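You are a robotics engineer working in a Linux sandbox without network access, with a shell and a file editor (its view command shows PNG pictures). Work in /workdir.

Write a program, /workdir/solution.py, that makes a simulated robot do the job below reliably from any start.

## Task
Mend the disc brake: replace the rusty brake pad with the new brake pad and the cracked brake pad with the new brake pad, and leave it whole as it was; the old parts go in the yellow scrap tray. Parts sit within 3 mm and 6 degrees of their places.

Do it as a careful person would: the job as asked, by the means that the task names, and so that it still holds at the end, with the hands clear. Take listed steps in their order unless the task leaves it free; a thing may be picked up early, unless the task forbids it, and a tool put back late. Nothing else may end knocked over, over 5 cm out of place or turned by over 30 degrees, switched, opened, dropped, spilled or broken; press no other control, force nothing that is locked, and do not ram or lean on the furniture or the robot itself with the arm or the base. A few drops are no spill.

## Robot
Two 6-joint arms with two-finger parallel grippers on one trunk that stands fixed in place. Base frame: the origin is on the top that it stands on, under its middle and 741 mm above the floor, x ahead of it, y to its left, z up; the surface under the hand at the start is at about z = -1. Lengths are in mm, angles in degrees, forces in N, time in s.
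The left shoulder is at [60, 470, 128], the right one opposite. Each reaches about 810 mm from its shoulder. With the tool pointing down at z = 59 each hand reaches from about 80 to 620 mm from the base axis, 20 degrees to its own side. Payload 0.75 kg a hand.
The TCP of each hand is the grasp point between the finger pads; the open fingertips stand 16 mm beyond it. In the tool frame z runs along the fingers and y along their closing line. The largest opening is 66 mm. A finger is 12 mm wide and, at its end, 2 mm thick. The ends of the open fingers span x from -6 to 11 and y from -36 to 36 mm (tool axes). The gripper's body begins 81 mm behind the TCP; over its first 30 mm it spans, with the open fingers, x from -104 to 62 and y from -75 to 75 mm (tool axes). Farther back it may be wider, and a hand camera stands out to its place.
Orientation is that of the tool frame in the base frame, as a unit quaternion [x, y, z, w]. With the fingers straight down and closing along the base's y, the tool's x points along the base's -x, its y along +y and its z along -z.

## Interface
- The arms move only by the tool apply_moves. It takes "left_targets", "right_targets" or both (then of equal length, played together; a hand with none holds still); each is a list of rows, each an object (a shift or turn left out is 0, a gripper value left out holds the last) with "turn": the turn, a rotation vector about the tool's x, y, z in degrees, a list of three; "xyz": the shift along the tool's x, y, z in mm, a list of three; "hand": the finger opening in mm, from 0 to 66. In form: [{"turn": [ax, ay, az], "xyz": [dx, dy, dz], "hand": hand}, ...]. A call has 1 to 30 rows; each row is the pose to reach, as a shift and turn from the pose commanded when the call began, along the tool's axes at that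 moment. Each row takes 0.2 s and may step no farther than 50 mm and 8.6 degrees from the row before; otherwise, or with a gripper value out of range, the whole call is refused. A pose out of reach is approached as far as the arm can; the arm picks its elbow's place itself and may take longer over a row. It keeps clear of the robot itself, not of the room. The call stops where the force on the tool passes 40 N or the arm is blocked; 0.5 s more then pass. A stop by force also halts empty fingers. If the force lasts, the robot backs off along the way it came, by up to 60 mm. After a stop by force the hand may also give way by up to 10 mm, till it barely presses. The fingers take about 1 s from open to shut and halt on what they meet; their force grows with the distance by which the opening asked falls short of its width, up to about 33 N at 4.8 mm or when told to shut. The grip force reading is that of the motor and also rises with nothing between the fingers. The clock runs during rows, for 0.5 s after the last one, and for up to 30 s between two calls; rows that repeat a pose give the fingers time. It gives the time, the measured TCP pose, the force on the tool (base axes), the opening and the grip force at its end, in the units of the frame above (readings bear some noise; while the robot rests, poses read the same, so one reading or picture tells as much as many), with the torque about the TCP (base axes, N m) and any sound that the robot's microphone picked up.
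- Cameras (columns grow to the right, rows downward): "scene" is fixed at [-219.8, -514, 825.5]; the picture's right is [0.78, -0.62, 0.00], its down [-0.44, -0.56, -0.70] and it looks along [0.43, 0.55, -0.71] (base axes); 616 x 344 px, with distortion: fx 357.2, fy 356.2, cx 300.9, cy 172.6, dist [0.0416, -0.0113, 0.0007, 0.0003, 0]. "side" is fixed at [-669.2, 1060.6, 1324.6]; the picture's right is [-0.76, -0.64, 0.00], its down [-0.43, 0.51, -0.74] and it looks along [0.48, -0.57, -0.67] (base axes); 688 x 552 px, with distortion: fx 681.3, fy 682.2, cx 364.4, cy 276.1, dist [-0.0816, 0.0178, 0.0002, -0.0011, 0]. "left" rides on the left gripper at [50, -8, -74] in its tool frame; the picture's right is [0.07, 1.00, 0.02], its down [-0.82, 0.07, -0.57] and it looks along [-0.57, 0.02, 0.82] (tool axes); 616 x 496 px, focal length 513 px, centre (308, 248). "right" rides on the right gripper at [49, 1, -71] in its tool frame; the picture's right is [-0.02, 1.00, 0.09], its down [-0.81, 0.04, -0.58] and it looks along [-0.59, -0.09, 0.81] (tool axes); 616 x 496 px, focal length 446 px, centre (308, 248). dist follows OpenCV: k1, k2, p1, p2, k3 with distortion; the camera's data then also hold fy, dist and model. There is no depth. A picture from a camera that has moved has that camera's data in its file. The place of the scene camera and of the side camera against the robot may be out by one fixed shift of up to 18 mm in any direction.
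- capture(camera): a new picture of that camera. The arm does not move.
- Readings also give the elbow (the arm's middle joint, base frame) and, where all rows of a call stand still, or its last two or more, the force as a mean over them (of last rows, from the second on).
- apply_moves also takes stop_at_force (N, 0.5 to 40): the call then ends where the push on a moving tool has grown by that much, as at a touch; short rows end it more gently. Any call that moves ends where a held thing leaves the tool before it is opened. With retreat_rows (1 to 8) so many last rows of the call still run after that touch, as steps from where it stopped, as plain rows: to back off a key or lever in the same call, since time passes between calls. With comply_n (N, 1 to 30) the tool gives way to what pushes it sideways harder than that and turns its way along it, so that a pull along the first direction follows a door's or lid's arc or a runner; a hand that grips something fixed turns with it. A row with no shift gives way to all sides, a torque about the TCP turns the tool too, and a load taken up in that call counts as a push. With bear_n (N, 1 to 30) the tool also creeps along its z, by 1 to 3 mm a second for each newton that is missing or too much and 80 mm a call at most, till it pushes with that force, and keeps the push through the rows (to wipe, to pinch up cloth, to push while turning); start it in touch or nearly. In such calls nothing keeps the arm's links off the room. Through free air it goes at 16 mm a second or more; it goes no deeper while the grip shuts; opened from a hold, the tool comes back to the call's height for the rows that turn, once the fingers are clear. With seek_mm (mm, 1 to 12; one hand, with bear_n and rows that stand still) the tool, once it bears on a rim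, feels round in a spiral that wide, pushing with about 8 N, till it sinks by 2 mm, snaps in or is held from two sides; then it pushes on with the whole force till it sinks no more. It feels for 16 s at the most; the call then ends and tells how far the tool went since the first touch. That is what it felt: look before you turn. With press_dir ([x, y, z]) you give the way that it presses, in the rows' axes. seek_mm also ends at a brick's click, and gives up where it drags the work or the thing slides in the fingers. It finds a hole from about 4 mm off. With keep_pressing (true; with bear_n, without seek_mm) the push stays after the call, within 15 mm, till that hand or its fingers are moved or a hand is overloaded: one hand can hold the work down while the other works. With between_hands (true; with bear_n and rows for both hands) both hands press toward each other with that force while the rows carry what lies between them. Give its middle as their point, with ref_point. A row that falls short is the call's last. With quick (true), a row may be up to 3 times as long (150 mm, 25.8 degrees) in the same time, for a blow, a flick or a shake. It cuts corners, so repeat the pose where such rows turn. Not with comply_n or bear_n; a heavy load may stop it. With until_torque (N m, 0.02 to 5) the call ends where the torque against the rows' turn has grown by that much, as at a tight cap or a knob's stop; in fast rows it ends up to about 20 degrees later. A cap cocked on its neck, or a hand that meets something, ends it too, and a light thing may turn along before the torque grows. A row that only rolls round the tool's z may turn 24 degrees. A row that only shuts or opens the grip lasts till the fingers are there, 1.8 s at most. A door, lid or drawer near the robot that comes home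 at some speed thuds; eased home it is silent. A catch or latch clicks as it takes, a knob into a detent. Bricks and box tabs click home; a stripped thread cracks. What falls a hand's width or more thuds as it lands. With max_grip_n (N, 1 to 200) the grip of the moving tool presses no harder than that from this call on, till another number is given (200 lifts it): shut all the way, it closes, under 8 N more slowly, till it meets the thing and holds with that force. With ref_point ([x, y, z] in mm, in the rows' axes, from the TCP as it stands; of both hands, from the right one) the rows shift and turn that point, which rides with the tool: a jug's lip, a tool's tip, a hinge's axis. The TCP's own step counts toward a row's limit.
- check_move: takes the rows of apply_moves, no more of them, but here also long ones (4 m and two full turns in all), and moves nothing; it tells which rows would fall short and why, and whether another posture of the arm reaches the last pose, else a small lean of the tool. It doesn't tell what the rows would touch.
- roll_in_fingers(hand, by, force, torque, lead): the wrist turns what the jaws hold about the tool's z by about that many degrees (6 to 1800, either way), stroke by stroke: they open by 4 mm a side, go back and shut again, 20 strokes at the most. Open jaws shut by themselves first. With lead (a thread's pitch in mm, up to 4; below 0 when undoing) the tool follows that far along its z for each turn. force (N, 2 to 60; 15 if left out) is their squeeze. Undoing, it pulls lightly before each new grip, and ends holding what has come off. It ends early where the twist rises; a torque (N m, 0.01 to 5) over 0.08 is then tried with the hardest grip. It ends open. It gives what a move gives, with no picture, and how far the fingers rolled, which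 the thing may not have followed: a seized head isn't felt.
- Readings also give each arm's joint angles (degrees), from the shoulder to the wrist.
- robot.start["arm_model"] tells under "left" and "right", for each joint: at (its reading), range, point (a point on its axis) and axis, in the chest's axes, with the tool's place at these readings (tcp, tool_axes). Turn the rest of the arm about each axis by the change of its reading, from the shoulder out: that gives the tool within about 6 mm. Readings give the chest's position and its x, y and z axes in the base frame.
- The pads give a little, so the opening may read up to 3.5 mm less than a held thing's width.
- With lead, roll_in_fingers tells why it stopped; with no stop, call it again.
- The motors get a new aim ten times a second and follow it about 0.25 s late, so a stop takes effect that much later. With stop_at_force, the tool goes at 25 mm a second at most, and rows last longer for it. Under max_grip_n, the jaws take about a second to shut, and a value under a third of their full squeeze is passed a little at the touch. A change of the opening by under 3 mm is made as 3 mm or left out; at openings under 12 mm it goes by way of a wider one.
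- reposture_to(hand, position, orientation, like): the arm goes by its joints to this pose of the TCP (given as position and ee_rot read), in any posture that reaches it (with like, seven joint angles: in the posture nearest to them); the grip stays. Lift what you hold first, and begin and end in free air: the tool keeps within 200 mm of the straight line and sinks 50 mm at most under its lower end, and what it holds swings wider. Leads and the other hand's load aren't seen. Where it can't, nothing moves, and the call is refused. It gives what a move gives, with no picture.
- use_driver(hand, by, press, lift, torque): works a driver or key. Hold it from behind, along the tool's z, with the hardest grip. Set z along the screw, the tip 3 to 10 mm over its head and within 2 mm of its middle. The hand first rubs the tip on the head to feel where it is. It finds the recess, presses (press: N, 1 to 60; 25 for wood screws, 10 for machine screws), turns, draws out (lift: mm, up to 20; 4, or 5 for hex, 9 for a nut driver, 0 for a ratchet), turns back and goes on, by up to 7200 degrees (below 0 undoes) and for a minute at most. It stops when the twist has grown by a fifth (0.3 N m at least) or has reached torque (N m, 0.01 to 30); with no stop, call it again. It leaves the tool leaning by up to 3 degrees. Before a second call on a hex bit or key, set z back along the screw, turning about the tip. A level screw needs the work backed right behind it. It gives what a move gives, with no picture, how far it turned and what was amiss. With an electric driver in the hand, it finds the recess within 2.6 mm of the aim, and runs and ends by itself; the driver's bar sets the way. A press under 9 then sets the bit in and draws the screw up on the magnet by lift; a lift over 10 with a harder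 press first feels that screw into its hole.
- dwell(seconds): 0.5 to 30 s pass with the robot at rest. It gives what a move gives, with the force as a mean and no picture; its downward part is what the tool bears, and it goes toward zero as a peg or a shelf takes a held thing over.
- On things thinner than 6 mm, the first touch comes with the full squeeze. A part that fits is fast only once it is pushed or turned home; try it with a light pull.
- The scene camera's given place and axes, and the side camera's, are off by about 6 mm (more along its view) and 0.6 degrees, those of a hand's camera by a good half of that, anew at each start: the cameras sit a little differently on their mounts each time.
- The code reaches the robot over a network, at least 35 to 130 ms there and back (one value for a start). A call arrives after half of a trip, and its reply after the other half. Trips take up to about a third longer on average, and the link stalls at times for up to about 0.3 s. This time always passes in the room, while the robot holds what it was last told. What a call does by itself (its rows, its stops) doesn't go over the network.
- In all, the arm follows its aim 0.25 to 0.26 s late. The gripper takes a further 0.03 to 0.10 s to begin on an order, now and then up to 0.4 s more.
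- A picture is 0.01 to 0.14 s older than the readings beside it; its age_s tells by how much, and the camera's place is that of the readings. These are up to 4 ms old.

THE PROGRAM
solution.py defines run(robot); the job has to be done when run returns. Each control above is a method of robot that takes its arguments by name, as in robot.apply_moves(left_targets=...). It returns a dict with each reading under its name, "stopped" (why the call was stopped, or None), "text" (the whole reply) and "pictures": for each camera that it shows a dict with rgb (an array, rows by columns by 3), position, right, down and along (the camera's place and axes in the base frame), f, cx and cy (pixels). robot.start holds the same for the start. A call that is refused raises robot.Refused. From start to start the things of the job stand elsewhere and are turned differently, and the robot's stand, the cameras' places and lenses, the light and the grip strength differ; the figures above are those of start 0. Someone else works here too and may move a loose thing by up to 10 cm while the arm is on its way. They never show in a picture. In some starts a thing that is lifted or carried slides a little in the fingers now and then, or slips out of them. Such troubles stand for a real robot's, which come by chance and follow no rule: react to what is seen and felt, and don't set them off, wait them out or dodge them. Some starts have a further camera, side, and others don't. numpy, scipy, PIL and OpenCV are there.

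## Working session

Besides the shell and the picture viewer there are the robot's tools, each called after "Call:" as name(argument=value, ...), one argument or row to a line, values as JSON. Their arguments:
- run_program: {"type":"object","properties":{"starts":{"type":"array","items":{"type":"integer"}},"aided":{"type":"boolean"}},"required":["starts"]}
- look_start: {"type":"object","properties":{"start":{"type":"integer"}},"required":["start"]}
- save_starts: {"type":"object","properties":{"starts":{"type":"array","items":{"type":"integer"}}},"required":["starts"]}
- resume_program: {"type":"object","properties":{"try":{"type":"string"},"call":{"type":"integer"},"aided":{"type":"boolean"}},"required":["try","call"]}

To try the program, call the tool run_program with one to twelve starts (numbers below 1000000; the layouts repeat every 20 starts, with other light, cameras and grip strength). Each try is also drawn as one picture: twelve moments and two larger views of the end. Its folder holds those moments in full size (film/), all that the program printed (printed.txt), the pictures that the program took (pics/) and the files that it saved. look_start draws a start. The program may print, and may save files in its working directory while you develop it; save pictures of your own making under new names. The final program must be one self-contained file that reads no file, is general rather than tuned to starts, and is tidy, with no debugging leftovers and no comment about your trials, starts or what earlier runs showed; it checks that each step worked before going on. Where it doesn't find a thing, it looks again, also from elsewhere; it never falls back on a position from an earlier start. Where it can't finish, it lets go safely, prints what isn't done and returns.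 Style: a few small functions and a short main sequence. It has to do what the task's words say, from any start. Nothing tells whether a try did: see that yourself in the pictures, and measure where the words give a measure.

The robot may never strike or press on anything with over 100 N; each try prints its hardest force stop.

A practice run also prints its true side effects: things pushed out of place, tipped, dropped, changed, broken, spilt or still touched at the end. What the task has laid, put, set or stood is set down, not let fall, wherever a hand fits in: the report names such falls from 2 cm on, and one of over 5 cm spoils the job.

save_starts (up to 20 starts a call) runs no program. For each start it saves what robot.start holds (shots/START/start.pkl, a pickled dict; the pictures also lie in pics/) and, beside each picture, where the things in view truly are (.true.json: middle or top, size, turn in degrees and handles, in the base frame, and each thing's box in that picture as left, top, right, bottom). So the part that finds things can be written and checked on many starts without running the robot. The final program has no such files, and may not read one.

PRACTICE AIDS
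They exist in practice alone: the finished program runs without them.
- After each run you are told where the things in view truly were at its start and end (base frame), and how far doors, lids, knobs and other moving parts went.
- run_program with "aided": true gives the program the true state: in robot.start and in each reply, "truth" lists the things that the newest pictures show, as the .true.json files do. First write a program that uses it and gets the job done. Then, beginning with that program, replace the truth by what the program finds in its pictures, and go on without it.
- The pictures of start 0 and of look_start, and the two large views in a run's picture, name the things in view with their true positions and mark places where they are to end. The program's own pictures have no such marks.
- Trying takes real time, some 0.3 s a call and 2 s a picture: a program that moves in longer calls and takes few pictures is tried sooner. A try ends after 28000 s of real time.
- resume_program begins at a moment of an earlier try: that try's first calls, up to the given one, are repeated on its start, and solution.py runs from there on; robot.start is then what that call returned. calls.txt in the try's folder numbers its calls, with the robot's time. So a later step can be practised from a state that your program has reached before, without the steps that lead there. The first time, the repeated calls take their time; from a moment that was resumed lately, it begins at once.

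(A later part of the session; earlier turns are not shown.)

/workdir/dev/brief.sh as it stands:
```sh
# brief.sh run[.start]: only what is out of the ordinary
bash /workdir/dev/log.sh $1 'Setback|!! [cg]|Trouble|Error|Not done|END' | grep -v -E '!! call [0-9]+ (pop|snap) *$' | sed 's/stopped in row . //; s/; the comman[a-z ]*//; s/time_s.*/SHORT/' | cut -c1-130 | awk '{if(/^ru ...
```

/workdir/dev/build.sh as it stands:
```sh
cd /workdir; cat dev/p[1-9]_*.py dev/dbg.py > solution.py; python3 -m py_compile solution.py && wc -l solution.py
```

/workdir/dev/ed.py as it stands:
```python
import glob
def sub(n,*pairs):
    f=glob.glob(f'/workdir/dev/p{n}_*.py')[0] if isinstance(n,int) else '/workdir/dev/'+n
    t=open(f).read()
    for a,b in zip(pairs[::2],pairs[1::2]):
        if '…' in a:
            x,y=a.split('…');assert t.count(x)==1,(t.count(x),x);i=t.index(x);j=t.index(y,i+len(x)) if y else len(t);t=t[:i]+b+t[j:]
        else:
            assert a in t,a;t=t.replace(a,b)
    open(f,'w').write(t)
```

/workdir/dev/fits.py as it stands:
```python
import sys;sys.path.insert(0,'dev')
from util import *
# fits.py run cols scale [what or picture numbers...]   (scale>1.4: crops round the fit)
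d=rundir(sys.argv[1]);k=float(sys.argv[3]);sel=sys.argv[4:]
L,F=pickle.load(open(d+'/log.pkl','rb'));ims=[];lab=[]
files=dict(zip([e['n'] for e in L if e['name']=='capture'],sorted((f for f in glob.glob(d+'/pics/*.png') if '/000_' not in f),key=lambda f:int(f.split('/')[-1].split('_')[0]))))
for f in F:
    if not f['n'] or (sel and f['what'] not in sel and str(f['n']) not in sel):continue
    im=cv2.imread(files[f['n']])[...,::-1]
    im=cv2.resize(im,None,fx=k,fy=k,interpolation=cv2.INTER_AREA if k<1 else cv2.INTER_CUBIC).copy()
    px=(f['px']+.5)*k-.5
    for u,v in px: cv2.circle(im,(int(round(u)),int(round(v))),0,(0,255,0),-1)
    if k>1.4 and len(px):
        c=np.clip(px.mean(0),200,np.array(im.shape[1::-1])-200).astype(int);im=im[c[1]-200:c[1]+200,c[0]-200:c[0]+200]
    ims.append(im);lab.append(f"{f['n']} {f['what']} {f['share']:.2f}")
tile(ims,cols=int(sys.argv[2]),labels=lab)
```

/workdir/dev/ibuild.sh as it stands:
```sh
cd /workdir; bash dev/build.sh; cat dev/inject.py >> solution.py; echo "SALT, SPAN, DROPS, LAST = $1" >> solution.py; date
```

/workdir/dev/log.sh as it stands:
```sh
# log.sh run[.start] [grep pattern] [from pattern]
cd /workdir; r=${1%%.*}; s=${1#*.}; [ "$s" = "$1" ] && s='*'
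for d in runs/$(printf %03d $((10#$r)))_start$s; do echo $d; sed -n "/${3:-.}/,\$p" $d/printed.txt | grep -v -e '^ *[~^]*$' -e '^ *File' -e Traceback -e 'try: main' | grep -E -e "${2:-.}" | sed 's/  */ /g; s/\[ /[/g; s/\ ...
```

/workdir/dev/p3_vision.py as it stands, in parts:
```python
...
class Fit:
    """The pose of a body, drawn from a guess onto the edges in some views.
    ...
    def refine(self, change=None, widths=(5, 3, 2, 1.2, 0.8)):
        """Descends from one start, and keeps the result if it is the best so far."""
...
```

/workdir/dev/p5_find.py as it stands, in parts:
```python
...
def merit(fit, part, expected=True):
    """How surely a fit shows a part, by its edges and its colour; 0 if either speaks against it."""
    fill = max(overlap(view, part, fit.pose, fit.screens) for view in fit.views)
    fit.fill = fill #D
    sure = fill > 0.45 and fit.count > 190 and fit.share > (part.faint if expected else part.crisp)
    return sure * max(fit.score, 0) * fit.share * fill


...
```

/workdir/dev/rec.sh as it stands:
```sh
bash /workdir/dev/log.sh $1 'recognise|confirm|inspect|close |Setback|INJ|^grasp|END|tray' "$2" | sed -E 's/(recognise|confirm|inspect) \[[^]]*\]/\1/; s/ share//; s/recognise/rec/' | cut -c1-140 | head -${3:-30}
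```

Call:
run_program(
  starts=[52,60,61,62,63,64,65,66,67,68],
  aided=true,
)

```text
start 52: the program ran to its end; ended at 850 s after 608 calls; force stops 0; side effects: none; picture: runs/029_start52/film.png
truly, at the start (base frame, mm): new brake pad middle [148.0, -272.0, 49.0], turned -103.0 degrees; new brake pad middle [205.0, -285.0, 49.0], turned -103.0 degrees; pad pin middle [245.0, -27.0, 140.0], turned -103.0 degrees; pad cover middle [256.0, -30.0, 147.0], turned -103.0 degrees; rusty brake pad middle [244.0, -27.0, 138.0], turned -103.0 degrees; cracked brake pad middle [268.0, -33.0, 138.0], turned 77.0 degrees; yellow scrap tray top [314.0, 250.0, -3.0], turned -96.0 degrees; scrap tray middle [314.0, 250.0, 10.0], turned -96.0 degrees; hydraulic fluid bottle middle [635.0, -224.0, 109.0], turned -96.0 degrees
truly, at the end (base frame, mm): new brake pad middle [269.0, -32.0, 138.0], turned 76.0 degrees; new brake pad middle [244.0, -27.0, 138.0], turned -104.0 degrees; pad pin middle [246.0, -27.0, 140.0], turned -103.0 degrees; pad cover middle [256.0, -30.0, 147.0], turned -104.0 degrees; rusty brake pad middle [353.0, 256.0, 4.0], turned -6.0 degrees; cracked brake pad middle [281.0, 261.0, 4.0], turned 173.0 degrees; yellow scrap tray top [314.0, 250.0, -3.0], turned -96.0 degrees; scrap tray middle [314.0, 250.0, 10.0], turned -96.0 degrees; leaflet middle [529.0, 128.0, 119.0], turned -92.0 degrees

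start 60: the program ran to its end; ended at 1054 s after 684 calls; force stops 0; side effects: none; picture: runs/029_start60/film.png
truly, at the start (base frame, mm): new brake pad middle [168.0, -274.0, 54.0], turned -79.0 degrees; new brake pad middle [224.0, -263.0, 54.0], turned -79.0 degrees; pad pin middle [157.0, -11.0, 144.0], turned -79.0 degrees; pad cover middle [167.0, -9.0, 151.0], turned -79.0 degrees; rusty brake pad middle [155.0, -11.0, 142.0], turned -79.0 degrees; cracked brake pad middle [180.0, -7.0, 142.0], turned 101.0 degrees; yellow scrap tray top [112.0, 254.0, 3.0], turned -76.0 degrees; leaflet middle [378.0, 395.0, 126.0], turned -80.0 degrees; brake cleaner can middle [506.0, 663.0, 108.0], turned -51.0 degrees; hydraulic fluid bottle middle [611.0, -87.0, 103.0], turned -53.0 degrees; scrap tray middle [112.0, 254.0, 16.0], turned -76.0 degrees
truly, at the end (base frame, mm): new brake pad middle [155.0, -11.0, 142.0], turned -79.0 degrees; new brake pad middle [180.0, -6.0, 142.0], turned 100.0 degrees; pad pin middle [156.0, -11.0, 144.0], turned 1.0 degrees; pad cover middle [167.0, -9.0, 151.0], turned -80.0 degrees; rusty brake pad middle [152.0, 264.0, 10.0], turned -163.0 degrees; cracked brake pad middle [84.0, 253.0, 10.0], turned 15.0 degrees; yellow scrap tray top [114.0, 256.0, 3.0], turned -76.0 degrees; leaflet middle [378.0, 395.0, 126.0], turned -80.0 degrees; scrap tray middle [114.0, 256.0, 16.0], turned -76.0 degrees

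start 61: the program ran to its end; ended at 848 s after 634 calls; force stops 0; side effects: none; picture: runs/029_start61/film.png
truly, at the start (base frame, mm): new brake pad middle [237.0, -290.0, 46.0], turned -80.0 degrees; new brake pad middle [268.0, -265.0, 46.0], turned -85.0 degrees; pad pin middle [227.0, -28.0, 133.0], turned -80.0 degrees; pad cover middle [237.0, -26.0, 140.0], turned -80.0 degrees; rusty brake pad middle [225.0, -28.0, 131.0], turned -80.0 degrees; cracked brake pad middle [249.0, -24.0, 131.0], turned 100.0 degrees; yellow scrap tray top [187.0, 246.0, -3.0], turned -79.0 degrees; leaflet middle [437.0, 257.0, 135.0], turned -76.0 degrees; scrap tray middle [187.0, 246.0, 11.0], turned -79.0 degrees; hydraulic fluid bottle middle [637.0, -55.0, 98.0], turned -91.0 degrees
truly, at the end (base frame, mm): new brake pad middle [226.0, -27.0, 131.0], turned -80.0 degrees; new brake pad middle [250.0, -23.0, 131.0], turned 100.0 degrees; pad pin middle [227.0, -28.0, 133.0], turned -80.0 degrees; pad cover middle [237.0, -26.0, 140.0], turned -80.0 degrees; rusty brake pad middle [218.0, 265.0, 4.0], turned -169.0 degrees; cracked brake pad middle [152.0, 246.0, 4.0], turned 12.0 degrees; yellow scrap tray top [186.0, 247.0, -3.0], turned -79.0 degrees; leaflet middle [437.0, 257.0, 135.0], turned -76.0 degrees; scrap tray middle [186.0, 247.0, 11.0], turned -79.0 degrees

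start 62: the program ran to its end; ended at 1177 s after 754 calls; force stops 0; side effects: none; picture: runs/029_start62/film.png
truly, at the start (base frame, mm): new brake pad middle [118.0, -339.0, 47.0], turned -105.0 degrees; new brake pad middle [172.0, -353.0, 47.0], turned -105.0 degrees; pad pin middle [221.0, -97.0, 135.0], turned -105.0 degrees; pad cover middle [231.0, -100.0, 142.0], turned -105.0 degrees; rusty brake pad middle [220.0, -97.0, 133.0], turned -105.0 degrees; cracked brake pad middle [243.0, -103.0, 133.0], turned 75.0 degrees; yellow scrap tray top [270.0, 185.0, -2.0], turned -110.0 degrees; scrap tray middle [270.0, 185.0, 10.0], turned -110.0 degrees
truly, at the end (base frame, mm): new brake pad middle [243.0, -103.0, 133.0], turned 75.0 degrees; new brake pad middle [220.0, -97.0, 133.0], turned -106.0 degrees; pad pin middle [221.0, -97.0, 135.0], turned 84.0 degrees; pad cover middle [231.0, -100.0, 142.0], turned -106.0 degrees; rusty brake pad middle [310.0, 187.0, 4.0], turned -25.0 degrees; cracked brake pad middle [244.0, 203.0, 4.0], turned 160.0 degrees; yellow scrap tray top [270.0, 185.0, -2.0], turned -110.0 degrees; scrap tray middle [270.0, 185.0, 10.0], turned -110.0 degrees

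start 63: the program ran to its end; ended at 863 s after 654 calls; force stops 0; side effects: none; picture: runs/029_start63/film.png
truly, at the start (base frame, mm): new brake pad middle [281.0, -236.0, 46.0], turned -86.0 degrees; new brake pad middle [339.0, -232.0, 46.0], turned -86.0 degrees; pad pin middle [302.0, 26.0, 138.0], turned -86.0 degrees; pad cover middle [313.0, 27.0, 145.0], turned -86.0 degrees; rusty brake pad middle [300.0, 26.0, 135.0], turned -86.0 degrees; cracked brake pad middle [325.0, 28.0, 135.0], turned 94.0 degrees; yellow scrap tray top [292.0, 294.0, -5.0], turned -94.0 degrees; scrap tray middle [292.0, 294.0, 9.0], turned -94.0 degrees
truly, at the end (base frame, mm): new brake pad middle [325.0, 28.0, 135.0], turned 93.0 degrees; new brake pad middle [300.0, 26.0, 135.0], turned -87.0 degrees; pad pin middle [301.0, 26.0, 138.0], turned -86.0 degrees; pad cover middle [313.0, 27.0, 145.0], turned -86.0 degrees; rusty brake pad middle [328.0, 297.0, 2.0], turned -6.0 degrees; cracked brake pad middle [261.0, 299.0, 2.0], turned 173.0 degrees; yellow scrap tray top [292.0, 294.0, -5.0], turned -94.0 degrees; scrap tray middle [292.0, 294.0, 9.0], turned -94.0 degrees; leaflet middle [545.0, 385.0, 115.0], turned -78.0 degrees

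start 64: the program ran to its end; ended at 940 s after 657 calls; force stops 0; side effects: none; picture: runs/029_start64/film.png
truly, at the start (base frame, mm): new brake pad middle [167.0, -241.0, 46.0], turned -103.0 degrees; new brake pad middle [249.0, -254.0, 46.0], turned -111.0 degrees; pad pin middle [263.0, 4.0, 138.0], turned -103.0 degrees; pad cover middle [274.0, 1.0, 145.0], turned -103.0 degrees; rusty brake pad middle [261.0, 4.0, 135.0], turned -103.0 degrees; cracked brake pad middle [286.0, -2.0, 135.0], turned 77.0 degrees; yellow scrap tray top [339.0, 255.0, -5.0], turned -114.0 degrees; scrap tray middle [339.0, 255.0, 8.0], turned -114.0 degrees; leaflet middle [572.0, 208.0, 121.0], turned -99.0 degrees; hydraulic fluid bottle middle [639.0, -171.0, 100.0], turned -108.0 degrees
truly, at the end (base frame, mm): new brake pad middle [262.0, 5.0, 135.0], turned -104.0 degrees; new brake pad middle [286.0, -2.0, 135.0], turned 76.0 degrees; pad pin middle [263.0, 4.0, 138.0], turned -103.0 degrees; pad cover middle [274.0, 1.0, 145.0], turned -103.0 degrees; rusty brake pad middle [368.0, 235.0, 2.0], turned -22.0 degrees; cracked brake pad middle [313.0, 271.0, 2.0], turned 157.0 degrees; yellow scrap tray top [339.0, 255.0, -5.0], turned -114.0 degrees; scrap tray middle [339.0, 255.0, 8.0], turned -114.0 degrees; leaflet middle [572.0, 208.0, 121.0], turned -99.0 degrees

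start 65: the program ran to its end; ended at 880 s after 639 calls; force stops 0; side effects: none; picture: runs/029_start65/film.png
truly, at the start (base frame, mm): new brake pad middle [176.0, -358.0, 52.0], turned -99.0 degrees; new brake pad middle [233.0, -368.0, 52.0], turned -99.0 degrees; pad pin middle [255.0, -108.0, 144.0], turned -99.0 degrees; pad cover middle [265.0, -109.0, 151.0], turned -99.0 degrees; rusty brake pad middle [253.0, -107.0, 141.0], turned -99.0 degrees; cracked brake pad middle [278.0, -111.0, 141.0], turned 81.0 degrees; yellow scrap tray top [294.0, 150.0, 1.0], turned -103.0 degrees; hydraulic fluid bottle middle [660.0, -329.0, 101.0], turned -129.0 degrees; scrap tray middle [294.0, 150.0, 14.0], turned -103.0 degrees
truly, at the end (base frame, mm): new brake pad middle [253.0, -108.0, 141.0], turned -100.0 degrees; new brake pad middle [278.0, -112.0, 141.0], turned 81.0 degrees; pad pin middle [254.0, -108.0, 144.0], turned -99.0 degrees; pad cover middle [265.0, -109.0, 151.0], turned -100.0 degrees; rusty brake pad middle [328.0, 152.0, 8.0], turned -14.0 degrees; cracked brake pad middle [259.0, 163.0, 8.0], turned 164.0 degrees; yellow scrap tray top [294.0, 150.0, 1.0], turned -103.0 degrees; scrap tray middle [294.0, 150.0, 14.0], turned -103.0 degrees

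start 66: the program ran to its end; ended at 889 s after 635 calls; force stops 0; side effects: none; picture: runs/029_start66/film.png
truly, at the start (base frame, mm): new brake pad middle [275.0, -248.0, 50.0], turned -76.0 degrees; new brake pad middle [330.0, -235.0, 50.0], turned -76.0 degrees; pad pin middle [248.0, 13.0, 139.0], turned -76.0 degrees; pad cover middle [259.0, 15.0, 145.0], turned -76.0 degrees; rusty brake pad middle [247.0, 12.0, 136.0], turned -76.0 degrees; cracked brake pad middle [270.0, 18.0, 136.0], turned 104.0 degrees; yellow scrap tray top [181.0, 294.0, 0.0], turned -72.0 degrees; scrap tray middle [181.0, 294.0, 14.0], turned -72.0 degrees; leaflet middle [532.0, 343.0, 134.0], turned -72.0 degrees
truly, at the end (base frame, mm): new brake pad middle [271.0, 19.0, 136.0], turned 103.0 degrees; new brake pad middle [246.0, 13.0, 136.0], turned -76.0 degrees; pad pin middle [249.0, 13.0, 139.0], turned -76.0 degrees; pad cover middle [259.0, 15.0, 145.0], turned -76.0 degrees; rusty brake pad middle [212.0, 312.0, 7.0], turned 16.0 degrees; cracked brake pad middle [146.0, 291.0, 7.0], turned -161.0 degrees; yellow scrap tray top [181.0, 295.0, 0.0], turned -72.0 degrees; scrap tray middle [181.0, 295.0, 14.0], turned -72.0 degrees; leaflet middle [532.0, 343.0, 134.0], turned -72.0 degrees

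start 67: the program ran to its end; ended at 904 s after 646 calls; force stops 0; side effects: none; picture: runs/029_start67/film.png
truly, at the start (base frame, mm): new brake pad middle [160.0, -284.0, 54.0], turned -92.0 degrees; new brake pad middle [218.0, -286.0, 54.0], turned -92.0 degrees; pad pin middle [209.0, -26.0, 145.0], turned -92.0 degrees; pad cover middle [220.0, -26.0, 152.0], turned -92.0 degrees; rusty brake pad middle [207.0, -26.0, 142.0], turned -92.0 degrees; cracked brake pad middle [232.0, -27.0, 142.0], turned 88.0 degrees; yellow scrap tray top [205.0, 268.0, 3.0], turned -84.0 degrees; scrap tray middle [205.0, 268.0, 16.0], turned -84.0 degrees; leaflet middle [589.0, 263.0, 127.0], turned -87.0 degrees
truly, at the end (base frame, mm): new brake pad middle [231.0, -26.0, 142.0], turned 87.0 degrees; new brake pad middle [207.0, -25.0, 142.0], turned -92.0 degrees; pad pin middle [209.0, -26.0, 145.0], turned -92.0 degrees; pad cover middle [220.0, -26.0, 152.0], turned -93.0 degrees; rusty brake pad middle [239.0, 282.0, 10.0], turned -170.0 degrees; cracked brake pad middle [172.0, 278.0, 10.0], turned -173.0 degrees; yellow scrap tray top [205.0, 269.0, 3.0], turned -84.0 degrees; scrap tray middle [205.0, 269.0, 16.0], turned -84.0 degrees; leaflet middle [589.0, 263.0, 127.0], turned -87.0 degrees

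start 68: the program ran to its end; ended at 873 s after 658 calls; force stops 0; side effects: none; picture: runs/029_start68/film.png
truly, at the start (base frame, mm): new brake pad middle [304.0, -230.0, 52.0], turned -83.0 degrees; new brake pad middle [364.0, -223.0, 52.0], turned -83.0 degrees; pad pin middle [311.0, 33.0, 147.0], turned -83.0 degrees; pad cover middle [322.0, 34.0, 154.0], turned -83.0 degrees; rusty brake pad middle [309.0, 33.0, 144.0], turned -83.0 degrees; cracked brake pad middle [335.0, 36.0, 144.0], turned 97.0 degrees; yellow scrap tray top [261.0, 312.0, -1.0], turned -79.0 degrees; scrap tray middle [261.0, 312.0, 13.0], turned -79.0 degrees; leaflet middle [507.0, 387.0, 126.0], turned -91.0 degrees
truly, at the end (base frame, mm): new brake pad middle [310.0, 33.0, 144.0], turned -83.0 degrees; new brake pad middle [335.0, 35.0, 144.0], turned 97.0 degrees; pad pin middle [311.0, 33.0, 147.0], turned -83.0 degrees; pad cover middle [322.0, 34.0, 154.0], turned -83.0 degrees; rusty brake pad middle [299.0, 324.0, 6.0], turned 8.0 degrees; cracked brake pad middle [229.0, 310.0, 6.0], turned 13.0 degrees; scrap tray middle [261.0, 312.0, 13.0], turned -79.0 degrees; leaflet middle [507.0, 387.0, 126.0], turned -91.0 degrees
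```

```bash
cd /workdir; bash dev/brief.sh 29 | sed 's/Setback: the //g; s/ !! call [0-9]* (right hand): the arm was blocked[a-z ()]*|/B/g'; cp -r dev old/v6; bash dev/rec.sh 29.62 'Setback' 40
```

```text
029_start52: END calls 608 time 849.5 cpu 54| 
029_start60:  !! call 449 (right hand): the held thing left the tool| pad pin left the fingers.| END calls 684 time 1054.3 cpu 116| 
029_start61: END calls 634 time 848.1 cpu 52| 
029_start62: pad pin is not seen in the hand.| pad pin is not seen in the hand.|  !! call 506 (right hand): the held thing left the tool| pad pin left the fingers.|  !! call 545 (right hand): the held thing left the tool| pad pin left the fingers.| pad cover has moved.| END calls 754 time 1176.8 cpu 155| 
029_start63:  !! go left [-0.6 -1.4 -1.2] 0.34785134019955366| END calls 654 time 862.9 cpu 50| 
029_start64: B B B B B B B B B END calls 657 time 939.6 cpu 74| 
029_start65:  !! call 145 stopped in row 18 (right hand): the held thing left the tool| pad pin left the fingers.| END calls 639 time 880.3 cpu 84| 
029_start66: END calls 635 time 888.8 cpu 50| 
029_start67: END calls 646 time 903.5 cpu 73| 
029_start68: END calls 658 time 872.6 cpu 52| 
runs/029_start62
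Setback: the pad pin is not seen in the hand.
Setback: the pad pin is not seen in the hand.
483 inspect0 [9.9 1.9 -1.2 -0.2 -0.7 -2.1] 0.33 563 fill 0.00 pad pin
486 rec 0.76 408 fill 0.88 pad pin 40 0 merit 135 [382.7 -472.4 4] [-0 -0.5 0.9]
488 confirm 0.65 820 
488 confirm 0.65 412 fill 0.82 79 [382.3 -472.4 5] [-0 -0.5 0.8]
 close 89.61173120263123 0.9358178053830227 [383.2 -474.2 1.8]
grasp pad pin 0 0 5 off [-0.6 0.5 -0.4 -0.2 -0.2 -0] opening 14.4 15.5
Setback: the pad pin left the fingers.
517 inspect0 [10 2.5 -0.6 -0.3 -1.1 -4] 0.34 590 fill 0.00 pad pin
520 rec 0.75 401 fill 0.84 pad pin 40 0 merit 95 [165.1 -55.1 0.7] [-0.1 -0.7 0.8]
520 rec 0.76 396 fill 0.84 pad pin 75 0 merit 95 [165.1 -55 0.5] [-0.1 -0.7 0.8]
520 rec 0.76 349 fill 0.80 pad pin 50 22 merit 91 [164.8 -60.4 11.7] [-0 -0.8 0.6]
522 confirm 0.57 847 
522 confirm 0.55 407 fill 0.80 55 [165.3 -57.5 5.9] [0.1 -0.7 0.7]
 close 0.0 0.0 [165.3 -59.2 9.3]
grasp pad pin 2 8 -1 off [-0.1 1.9 -3.1 -0.7 -0.4 0] opening 6.8 6.9
Setback: the pad pin left the fingers.
556 inspect0 [10 2.8 -0.1 -0.4 -1.2 -4.2] 0.35 585 fill 0.00 pad pin
559 rec 0.71 276 fill 0.88 pad pin 75 0 merit 62 [136.8 -104.7 3.1] [-0.1 -0.5 0.8]
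559 rec 0.76 237 fill 0.83 pad pin 50 22 merit 55 [130.5 -123.3 -8.8] [-0.8 -0.3 0.5]
559 rec 0.74 291 fill 0.48 pad pin 50 22 merit 30 [128.3 -142 63.6] [1 0 -0.1]
561 confirm 0.74 686 
561 confirm 0.75 402 fill 0.83 94 [137 -103.6 -1.3] [-0.1 -0.7 0.8]
 close 0.0 0.9554575858923686 [138.5 -110.2 2.5]
grasp pad pin 0 2 5 off [-1.7 -0.9 -2.4 0.2 -0.4 0.2] opening 12.4 15.5
647 inspect0 [1.4 -0.4 0.1 -0.1 0.4 0.3] 0.65 627 fill 0.79 pad pin
647 inspect 0.65 627 fill 0.79 pad pin [1.4 0.1 -0.2 -0.2 0.4 0.3]
650 rec 0.89 380 fill 1.00 pad cover 40 0 merit 193 [428.5 -379.7 11.5] [-0 0 1.]
652 confirm 0.79 760 
652 confirm 0.92 380 fill 1.00 179 [427.7 -379.2 14.8] [0 -0 1.]
 close 0.0 0.0 [429.5 -377.3 12.8]
Setback: the pad cover has moved.
665 inspect0 [-4.7 -1.8 6.2 -3.5 3.7 -3.9] 0.39 570 fill 0.48 pad cover
668 rec 0.84 203 fill 0.99 pad cover 50 22 merit 77 [354.6 -330.8 28.3] [1 -0.2 -0.2]
670 confirm 0.44 515 
670 confirm 0.44 380 fill 0.71 0 [350.9 -332 15.8] [1 -0 -0.2]
672 rec 0.85 389 fill 0.99 pad cover 40 0 merit 137 [348.3 -355.6 29.3] [0.1 1 0]
672 rec 0.94 263 fill 0.99 pad cover 40 0 merit 130 [343.4 -349.9 17.2] [-0 -0 1.]
```

```bash
cd /workdir; bash dev/log.sh 29.62 '' 'inspect .*new front' | head -22 | cut -c1-250;  bash dev/log.sh 29.64 '' | grep -v '!!' | grep -E '[12][0-9]\.[0-9]/' | tr '\n' '|' | cut -c1-1800; python3 dev/fits.py 29.62 4 1.5 $(bash dev/log.sh 29.62 'anchor' 'inspect .*new front' | sed -n 2,5p | cut -d' ' -f1)
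```

```text
runs/029_start62
415 inspect [0.2 0.6 0.3 -0.1 0.1 0.4] share 0.84 406 fill 0.84 new front pad [0.1 0.7 0.3 -0.1 0.1 0.4]
418 recognise [-2.9 0.1 1.1 1.7 -1.7 -0.4] share 0.77 408 fill 0.88 pad pin 40 0 merit 136 [379 -471.4 5.5] [-0 -0.5 0.9]
420 confirm [0.2 -0 -0.6 -1.9 0.9 -0.1] share 0.66 820 
420 confirm [0.9 0.1 -0 -0.2 -0.1 -0.2] share 0.62 412 fill 0.83 70 [379.1 -471.5 4.5] [-0 -0.5 0.9]
 sunk -1.5
424 look_closer [-0.8 -2.6 -0.1 0.3 2.3 -0.2] share 0.66 401 
 close 90.94363187910214 0.9403344671201814 [379.6 -473.5 1.7]
0.0/6.3 1.3/13.6 0.7/20.3 0.0/3.9 1.7/7.3 
grasp pad pin 0 0 5 off [1.4 3 0.4 -0.8 0.3 0.4] opening 14.4 15.5
443 anchor [-1.1 0.6 -1.4 0.1 0.3 -0.2] share 0.84 1029 
445 anchor [1.3 -0.2 -0.5 0 -0.1 -0] share 0.80 866 
445 sight [1.6 2 0.4 0.2 -1.9 -1.1] share 0.74 634 
 sight [-95.1 0.9 1 -0.7 -2.6 -0.2] 0.74 0.46
450 anchor [-1.8 -0.1 0.1 -0 0.2 -0] share 0.83 1080 
452 anchor [1.4 -0.1 -0.1 -0 -0.1 0] share 0.81 862 
452 sight [-0.4 -0.3 0.2 -0 -0.1 0.3] share 0.69 640 
452 sight [-0.3 -0.2 0.2 -0 -0.1 0.3] share 0.69 620 
Setback: the pad pin is not seen in the hand.
 at call 452
457 anchor [-1.2 0.5 -0.1 0.1 0.1 0] share 0.85 1037 
459 anchor [1.2 -0.5 0.2 -0 -0.1 0] share 0.83 864 
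0.0/0.2 1.2/0.3 2.4/0.2 3.6/0.3 4.9/0.3 6.1/0.3 7.3/0.4 8.5/0.4 9.8/0.4 11.0/0.4 12.2/0.4 13.4/1.8 14.3/6.2 14.5/8.0 15.2/12.3 15.8/17.9 0.0/8.3 0.0/16.9 1.5/25.2 0.0/5.6 1.4/8.1 |0.0/0.1 1.4/0.1 2.7/0.1 4.1/0.3 5.4/0.3 6.8/0.1 8.2/0.2 9.6/0.2 11.0/0.3 12.3/0.3 13.7/0.6 15.0/0.7 16.3/5.5 16.4/5.8 |17.7/56.2 5.2/77.4 0.0/6.4 0.0/14.1 0.0/15.8 2.0/16.0 2.0/16.0 |0.0/2.9 0.4/4.9 1.2/5.2 2.5/5.4 3.7/5.2 5.1/5.2 6.5/5.3 7.8/5.3 9.1/5.5 10.4/5.6 11.7/5.9 12.9/5.9 14.2/6.0 15.6/6.3 16.8/6.4 |18.1/6.1 |19.5/6.2 |20.9/11.1 20.9/17.0 |20.7/16.5 |22.1/21.2 |22.3/24.6 |22.7/28.1 |23.2/29.8 |24.0/40.0 |0.0/3.1 0.1/7.5 0.5/7.5 3.8/7.6 7.1/8.0 10.1/8.1 |13.3/8.8 |
```

View /workdir/pics/a.png

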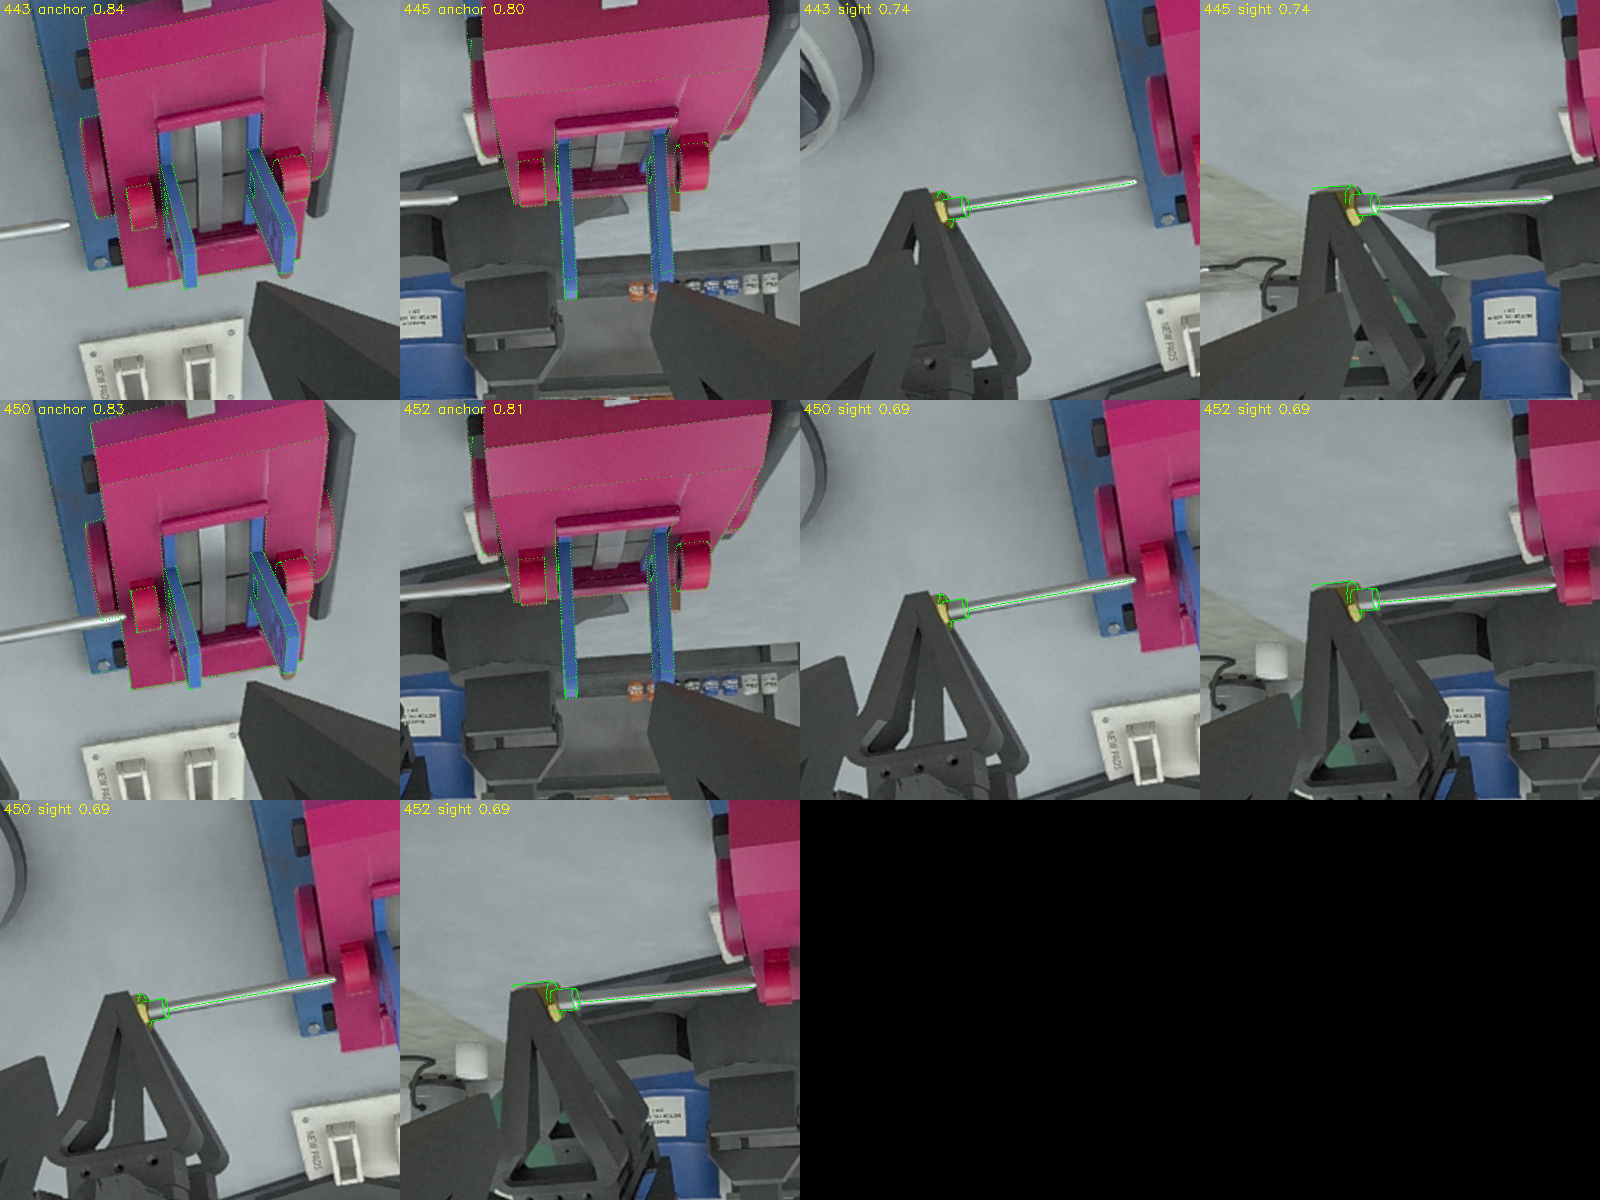

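```bash
cd /workdir/dev; cat > /tmp/e.py <<'E'
from ed import sub
sub(5,'''    sure = fill > 0.45 and fit.count > 190 and fit.share > (part.faint if expected else part.crisp)
''','''    least_fill, least_share = (0.15, part.faint) if expected else (0.45, part.crisp)
    sure = fill > least_fill and fit.share > least_share and fit.count > 190
''')
sub(7,'''            if all(merit(Fit([view], body…                yield fit''','''            singles = (Fit([view], body, fit.pose, [0.3] * 6, screens=screens).refine(widths=(1.2, 0.8)) for view in views)
            if merit(fit, part, False) and all(merit(single, part) for single in singles):
''')
E
PYTHONPATH=. python3 /tmp/e.py; cd ..; bash dev/ibuild.sh "3, (5,150), ('cracked','new','install pad'), 'none'"; cat dev/drops.py
```

```text
1301 solution.py
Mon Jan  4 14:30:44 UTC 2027
import sys,glob,re,itertools
for d in sorted(glob.glob('/workdir/runs/%03d_start%s'%(int(sys.argv[1].split('.')[0]),(sys.argv[1].split('.')+['*'])[1]))):
    print(d[14:]);t=open(d+'/printed.txt').read()
    for m in re.finditer(r'call (\d+) == (.*?)\n(.*?)(?=  !! call \d+ ==|END)',t,re.S):
        name=m[2].split(' ',1)[1];ev=[]
        for l in m[3].split('\n'):
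            if 'Setback' in l: ev.append(l[9:-1].replace('the '+name,'').replace(' was ','').strip())
            elif 'INJECTED' in l: ev.append('INJ'+re.sub(r'[ .]+',' ',l[l.index('['):]))
            elif l.startswith('grasp'): ev.append('g'+l[len(name)+7:].split()[1])
            elif 'Error' in l: ev.append(l)
            elif 'gave up' in l and 'raise' not in l: ev.append('FAILED')
            elif ('force on' in l or 'leant' in l) and '!!' in l: ev.append('FORCE@'+l.split()[2])
        print('  ',m[1],m[2],':','|'.join(k+('*%d'%n if n>1 else '') for k,n in ((k,len(list(g))) for k,g in itertools.groupby(ev))).replace('left the fingers','lost'))
```

Call:
run_program(
  starts=[69,70,71,73,74,75],
  aided=true,
)

```text
start 69: the program ran to its end; ended at 1668 s after 1134 calls; force stops 0; side effects: none; picture: runs/030_start69/film.png
truly, at the start (base frame, mm): new brake pad middle [206.0, -242.0, 49.0], turned -97.0 degrees; new brake pad middle [264.0, -249.0, 49.0], turned -97.0 degrees; pad pin middle [274.0, 12.0, 142.0], turned -97.0 degrees; pad cover middle [285.0, 10.0, 149.0], turned -97.0 degrees; rusty brake pad middle [273.0, 12.0, 139.0], turned -97.0 degrees; cracked brake pad middle [298.0, 9.0, 139.0], turned 83.0 degrees; yellow scrap tray top [309.0, 304.0, -3.0], turned -97.0 degrees; scrap tray middle [309.0, 304.0, 11.0], turned -97.0 degrees
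truly, at the end (base frame, mm): new brake pad middle [273.0, 12.0, 139.0], turned -97.0 degrees; new brake pad middle [298.0, 9.0, 139.0], turned 83.0 degrees; pad pin middle [274.0, 12.0, 141.0], turned 70.0 degrees; pad cover middle [285.0, 10.0, 149.0], turned -96.0 degrees; rusty brake pad middle [338.0, 293.0, 4.0], turned -14.0 degrees; cracked brake pad middle [273.0, 317.0, 4.0], turned -11.0 degrees; yellow scrap tray top [299.0, 298.0, -3.0], turned -103.0 degrees; scrap tray middle [299.0, 298.0, 11.0], turned -103.0 degrees

start 70: the program ran to its end; ended at 1126 s after 904 calls; force stops 0; side effects: brake old1 is still touched; picture: runs/030_start70/film.png
truly, at the start (base frame, mm): new brake pad middle [191.0, -258.0, 55.0], turned -82.0 degrees; new brake pad middle [249.0, -250.0, 55.0], turned -82.0 degrees; pad pin middle [192.0, 4.0, 147.0], turned -82.0 degrees; pad cover middle [203.0, 6.0, 154.0], turned -82.0 degrees; rusty brake pad middle [191.0, 4.0, 145.0], turned -82.0 degrees; cracked brake pad middle [216.0, 8.0, 145.0], turned 98.0 degrees; yellow scrap tray top [172.0, 268.0, 3.0], turned -91.0 degrees; scrap tray middle [172.0, 268.0, 16.0], turned -91.0 degrees; hydraulic fluid bottle middle [623.0, -17.0, 102.0], turned -105.0 degrees; leaflet middle [493.0, 394.0, 123.0], turned -77.0 degrees
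truly, at the end (base frame, mm): new brake pad middle [191.0, -258.0, 55.0], turned -82.0 degrees; new brake pad middle [249.0, -250.0, 55.0], turned -82.0 degrees; pad pin middle [376.0, -514.0, 5.0], turned -90.0 degrees; pad cover middle [409.0, -408.0, 16.0], turned 178.0 degrees; rusty brake pad middle [208.0, 279.0, 10.0], turned -179.0 degrees; cracked brake pad middle [131.0, 247.0, 350.0], turned 11.0 degrees; yellow scrap tray top [172.0, 269.0, 3.0], turned -91.0 degrees; scrap tray middle [172.0, 269.0, 16.0], turned -91.0 degrees

start 71: the program ran to its end; ended at 1365 s after 613 calls; force stops 0; side effects: brake old1 was dropped, not set down; picture: runs/030_start71/film.png
truly, at the start (base frame, mm): new brake pad middle [246.0, -322.0, 54.0], turned -93.0 degrees; new brake pad middle [304.0, -326.0, 54.0], turned -93.0 degrees; pad pin middle [298.0, -65.0, 145.0], turned -93.0 degrees; pad cover middle [309.0, -66.0, 152.0], turned -93.0 degrees; rusty brake pad middle [297.0, -65.0, 142.0], turned -93.0 degrees; cracked brake pad middle [322.0, -66.0, 142.0], turned 87.0 degrees; yellow scrap tray top [308.0, 229.0, 3.0], turned -93.0 degrees; scrap tray middle [308.0, 229.0, 16.0], turned -93.0 degrees
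truly, at the end (base frame, mm): new brake pad middle [246.0, -322.0, 54.0], turned -93.0 degrees; new brake pad middle [304.0, -326.0, 54.0], turned -93.0 degrees; pad pin middle [388.0, -500.0, 4.0], turned -88.0 degrees; pad cover middle [463.0, -410.0, 15.0], turned 180.0 degrees; rusty brake pad middle [343.0, 237.0, 10.0], turned -4.0 degrees; cracked brake pad middle [309.0, 143.0, 32.0], turned 161.0 degrees; yellow scrap tray top [307.0, 238.0, 3.0], turned -95.0 degrees; scrap tray middle [307.0, 238.0, 16.0], turned -95.0 degrees

start 73: the program ran to its end; ended at 1515 s after 998 calls; force stops 0; side effects: none; picture: runs/030_start73/film.png
truly, at the start (base frame, mm): new brake pad middle [315.0, -220.0, 46.0], turned -79.0 degrees; new brake pad middle [372.0, -209.0, 46.0], turned -79.0 degrees; pad pin middle [301.0, 42.0, 138.0], turned -79.0 degrees; pad cover middle [312.0, 44.0, 145.0], turned -79.0 degrees; rusty brake pad middle [299.0, 42.0, 135.0], turned -79.0 degrees; cracked brake pad middle [324.0, 47.0, 135.0], turned 101.0 degrees; yellow scrap tray top [259.0, 305.0, -6.0], turned -86.0 degrees; scrap tray middle [259.0, 305.0, 7.0], turned -86.0 degrees; leaflet middle [580.0, 307.0, 117.0], turned -62.0 degrees
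truly, at the end (base frame, mm): new brake pad middle [324.0, 47.0, 135.0], turned 101.0 degrees; new brake pad middle [300.0, 42.0, 135.0], turned -79.0 degrees; pad pin middle [302.0, 42.0, 138.0], turned -79.0 degrees; pad cover middle [312.0, 44.0, 145.0], turned -78.0 degrees; rusty brake pad middle [288.0, 311.0, 1.0], turned 1.0 degrees; cracked brake pad middle [217.0, 314.0, 1.0], turned -179.0 degrees; yellow scrap tray top [250.0, 300.0, -6.0], turned -89.0 degrees; scrap tray middle [250.0, 300.0, 7.0], turned -89.0 degrees; leaflet middle [580.0, 307.0, 117.0], turned -62.0 degrees

start 74: the program ran to its end; ended at 1084 s after 658 calls; force stops 2, the hardest at 53 N; side effects: none; picture: runs/030_start74/film.png
truly, at the start (base frame, mm): new brake pad middle [168.0, -267.0, 44.0], turned -87.0 degrees; new brake pad middle [203.0, -270.0, 44.0], turned -85.0 degrees; pad pin middle [191.0, -6.0, 132.0], turned -87.0 degrees; pad cover middle [201.0, -5.0, 138.0], turned -87.0 degrees; rusty brake pad middle [189.0, -6.0, 129.0], turned -87.0 degrees; cracked brake pad middle [213.0, -4.0, 129.0], turned 93.0 degrees; yellow scrap tray top [189.0, 274.0, -6.0], turned -82.0 degrees; leaflet middle [394.0, 287.0, 124.0], turned -84.0 degrees; scrap tray middle [189.0, 274.0, 7.0], turned -82.0 degrees; hydraulic fluid bottle middle [653.0, -120.0, 92.0], turned -67.0 degrees
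truly, at the end (base frame, mm): new brake pad middle [168.0, -267.0, 44.0], turned -87.0 degrees; new brake pad middle [204.0, -149.0, 3.0], turned 56.0 degrees; pad pin middle [353.0, -511.0, -5.0], turned -87.0 degrees; pad cover middle [411.0, -387.0, 6.0], turned -179.0 degrees; rusty brake pad middle [224.0, 288.0, 1.0], turned -170.0 degrees; cracked brake pad middle [152.0, 283.0, 1.0], turned 14.0 degrees; yellow scrap tray top [189.0, 275.0, -6.0], turned -82.0 degrees; leaflet middle [394.0, 287.0, 124.0], turned -84.0 degrees; scrap tray middle [189.0, 275.0, 7.0], turned -82.0 degrees

start 75: the program ran to its end; ended at 2087 s after 1062 calls; force stops 0; side effects: none; picture: runs/030_start75/film.png
truly, at the start (base frame, mm): new brake pad middle [274.0, -280.0, 47.0], turned -76.0 degrees; new brake pad middle [352.0, -272.0, 47.0], turned -80.0 degrees; pad pin middle [288.0, -19.0, 137.0], turned -80.0 degrees; pad cover middle [299.0, -17.0, 144.0], turned -80.0 degrees; rusty brake pad middle [287.0, -19.0, 134.0], turned -80.0 degrees; cracked brake pad middle [311.0, -15.0, 134.0], turned 100.0 degrees; yellow scrap tray top [255.0, 251.0, -3.0], turned -68.0 degrees; leaflet middle [519.0, 205.0, 123.0], turned -87.0 degrees; scrap tray middle [255.0, 251.0, 11.0], turned -68.0 degrees
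truly, at the end (base frame, mm): new brake pad middle [287.0, -18.0, 134.0], turned -81.0 degrees; new brake pad middle [311.0, -14.0, 134.0], turned 99.0 degrees; pad pin middle [289.0, -19.0, 137.0], turned -81.0 degrees; pad cover middle [299.0, -17.0, 144.0], turned -80.0 degrees; rusty brake pad middle [265.0, 244.0, 3.0], turned 7.0 degrees; cracked brake pad middle [191.0, 246.0, 3.0], turned -177.0 degrees; yellow scrap tray top [228.0, 232.0, -3.0], turned -85.0 degrees; scrap tray middle [228.0, 232.0, 11.0], turned -85.0 degrees; leaflet middle [490.0, -39.0, 123.0], turned -76.0 degrees
```

```bash
cd /workdir; bash dev/build.sh; python3 dev/drops.py 30 | grep -v -E ': g[0-9](\*2)?$' | cut -c1-420
```

```text
1301 solution.py
030_start69
   76 park pad pin : g1|g0|missed|g0*2|does not come out|g0
   397 scrap cracked pad : g0|INJ[312 31 321 ]|lost|g7
   488 install new rear pad : g1|INJ[ 270 -243 113 ]|lost|g1
   614 install new front pad : g0|INJ[ 209 -243 190 ]|lost|g6
   714 install pad pin : g0|INJ[ 320 -496 144 ]|lost|g0|missed|g1|missed|g2
   988 install pad cover : g0|INJ[ 411 -393 96 ]|lost|g0
030_start70
   234 scrap cracked pad : g0|INJ[227 12 332 ]|lost|has moved|the left armstopped|something is in the way to|the left armstopped|g17|the scrap traynot found*4|FAILED
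030_start71
   214 scrap cracked pad : g2|INJ[309 -23 335 ]|lost|is out of reach|g1|missed|not found|is out of reach|g3|missed|has moved*2|not found|FAILED
030_start73
   75 park pad pin : g1|g0
   219 scrap cracked pad : g0|INJ[326 78 322 ]|lost|g0|missed|g0|missed|g6
   395 install new rear pad : g3|INJ[ 370 -204 229 ]|lost|g3
   526 install new front pad : g7|INJ[188 -95 108 ]|lost|has moved|g7|g0
   720 install pad pin : g0|INJ[ 339 -502 24 ]|lost|g0
   860 install pad cover : g0|INJ[ 403 -387 67 ]|lost|g0
030_start74
   231 scrap cracked pad : g0|INJ[216 -3 229 ]|lost|is out of reach|g1|g0
   434 install new rear pad : g1|INJ[ 195 -273 168 ]|lost|something is in the way to*4|the right armstopped|FORCE@621|the right armstopped*2|FORCE@651|the right armstopped|FAILED
030_start75
   211 scrap cracked pad : g0|INJ[330 2 298 ]|lost|has moved|not found|is out of reach|g6
   438 install new rear pad : g1|INJ[ 368 -280 187 ]|lost|g6|g1
   583 install new front pad : g0|INJ[ 288 -265 195 ]|lost|is out of reach*4|g0
   796 install pad pin : g0|INJ[ 328 -530 83 ]|lost|g0
   925 install pad cover : g0|INJ[ 418 -421 108 ]|lost|g0
```

```bash
cd /workdir; bash dev/log.sh 30.69 '' '== park pad pin' | grep -v '!! slack' | head -34 | cut -c1-420; bash dev/log.sh 30.73 '' '== park pad pin' | grep -v '!! slack' | head -8 | cut -c1-420
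```

```text
runs/030_start69
 !! call 76 == park pad pin
81 anchor [0.3 0.2 -0.6 0.1 -0.1 0.1] share 0.83 1134 
0.0/6.7 0.0/13.9 0.0/21.0 0.0/3.8 1.0/8.3 
grasp pad pin 0 1 5 off [-1.1 -0.6 0.7 0.3 -0.7 -0.4] opening 15.1 16.4
0.0/-0.1 1.4/-0.1 2.7/-0.0 4.1/-0.0 5.5/-0.0 6.8/0.0 8.2/0.1 9.5/0.1 10.9/0.2 12.2/0.3 13.6/0.4 14.9/0.5 16.2/0.7 17.5/0.9 
 !! call 108 stopped in row 2 (right hand): the arm was blocked; the commanded pose is now the measured 
18.8/0.7 
 !! call 109 stopped in row 3 (right hand): the arm was blocked; the commanded pose is now the measured 
20.2/1.1 
 !! call 110 stopped in row 3 (right hand): the arm was blocked; the commanded pose is now the measured 
21.5/1.4 
 !! call 111 stopped in row 3 (right hand): the arm was blocked; the commanded pose is now the measured 
22.7/2.6 
 !! call 112 stopped in row 4 (right hand): the arm was blocked; the commanded pose is now the measured 
23.8/3.7 
 !! call 113 stopped in row 4 (right hand): the arm was blocked; the commanded pose is now the measured 
24.8/4.2 
 !! call 114 stopped in row 4 (right hand): the arm was blocked; the commanded pose is now the measured 
26.1/7.3 
 !! call 115 stopped in row 4 (right hand): the arm was blocked; the commanded pose is now the measured 
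26.6/9.4 
 !! call 116 stopped in row 4 (right hand): the arm was blocked; the commanded pose is now the measured 
27.4/9.6 
 !! call 117 stopped in row 4 (right hand): the arm was blocked; the commanded pose is now the measured 
28.8/10.6 
 !! call 118 stopped in row 4 (right hand): the arm was blocked; the commanded pose is now the measured 
29.8/11.5 
 !! call 119 stopped in row 4 (right hand): the arm was blocked; the commanded pose is now the measured 
31.3/12.6 
 !! call 120 stopped in row 4 (right hand): the arm was blocked; the commanded pose is now the measured 
32.6/15.1 0.0/7.1 0.3/14.0 0.3/16.9 3.0/17.4 3.0/22.7 0.0/2.9 0.9/7.9 
grasp pad pin 0 0 5 off [1.1 -0.2 0.4 0.2 0.2 0.2] opening 14.3 7.3
Setback: the pad pin was missed.
runs/030_start73
 !! call 75 == park pad pin
80 anchor [0.5 0.1 -0.4 0 -0.1 -0] share 0.80 1204 
0.0/4.2 0.9/12.7 0.1/19.3 3.0/26.9 0.0/4.1 1.0/7.5 
grasp pad pin 0 1 5 off [1 -0.4 0.6 0.4 -0.1 -0.3] opening 14.9 16.2
0.0/0.0 1.5/0.1 3.0/0.2 4.5/0.2 6.0/0.1 7.6/0.2 9.1/0.2 10.6/0.2 12.1/0.2 13.6/0.8 15.0/3.3 15.7/8.4 15.7/15.5 0.0/5.6 0.2/12.4 0.3/18.7 3.0/22.2 0.0/7.4 
grasp pad pin 0 0 5 off [-0.1 -0.1 0.2 0.4 -0 -0.2] opening 7.2 7.2
0.0/0.1 1.5/0.1 3.0/0.2 4.5/0.2 6.0/0.1 7.6/0.1 9.1/0.1 10.6/0.1 12.1/0.2 13.7/0.6 15.0/3.2 15.8/8.3 15.7/14.2 
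```

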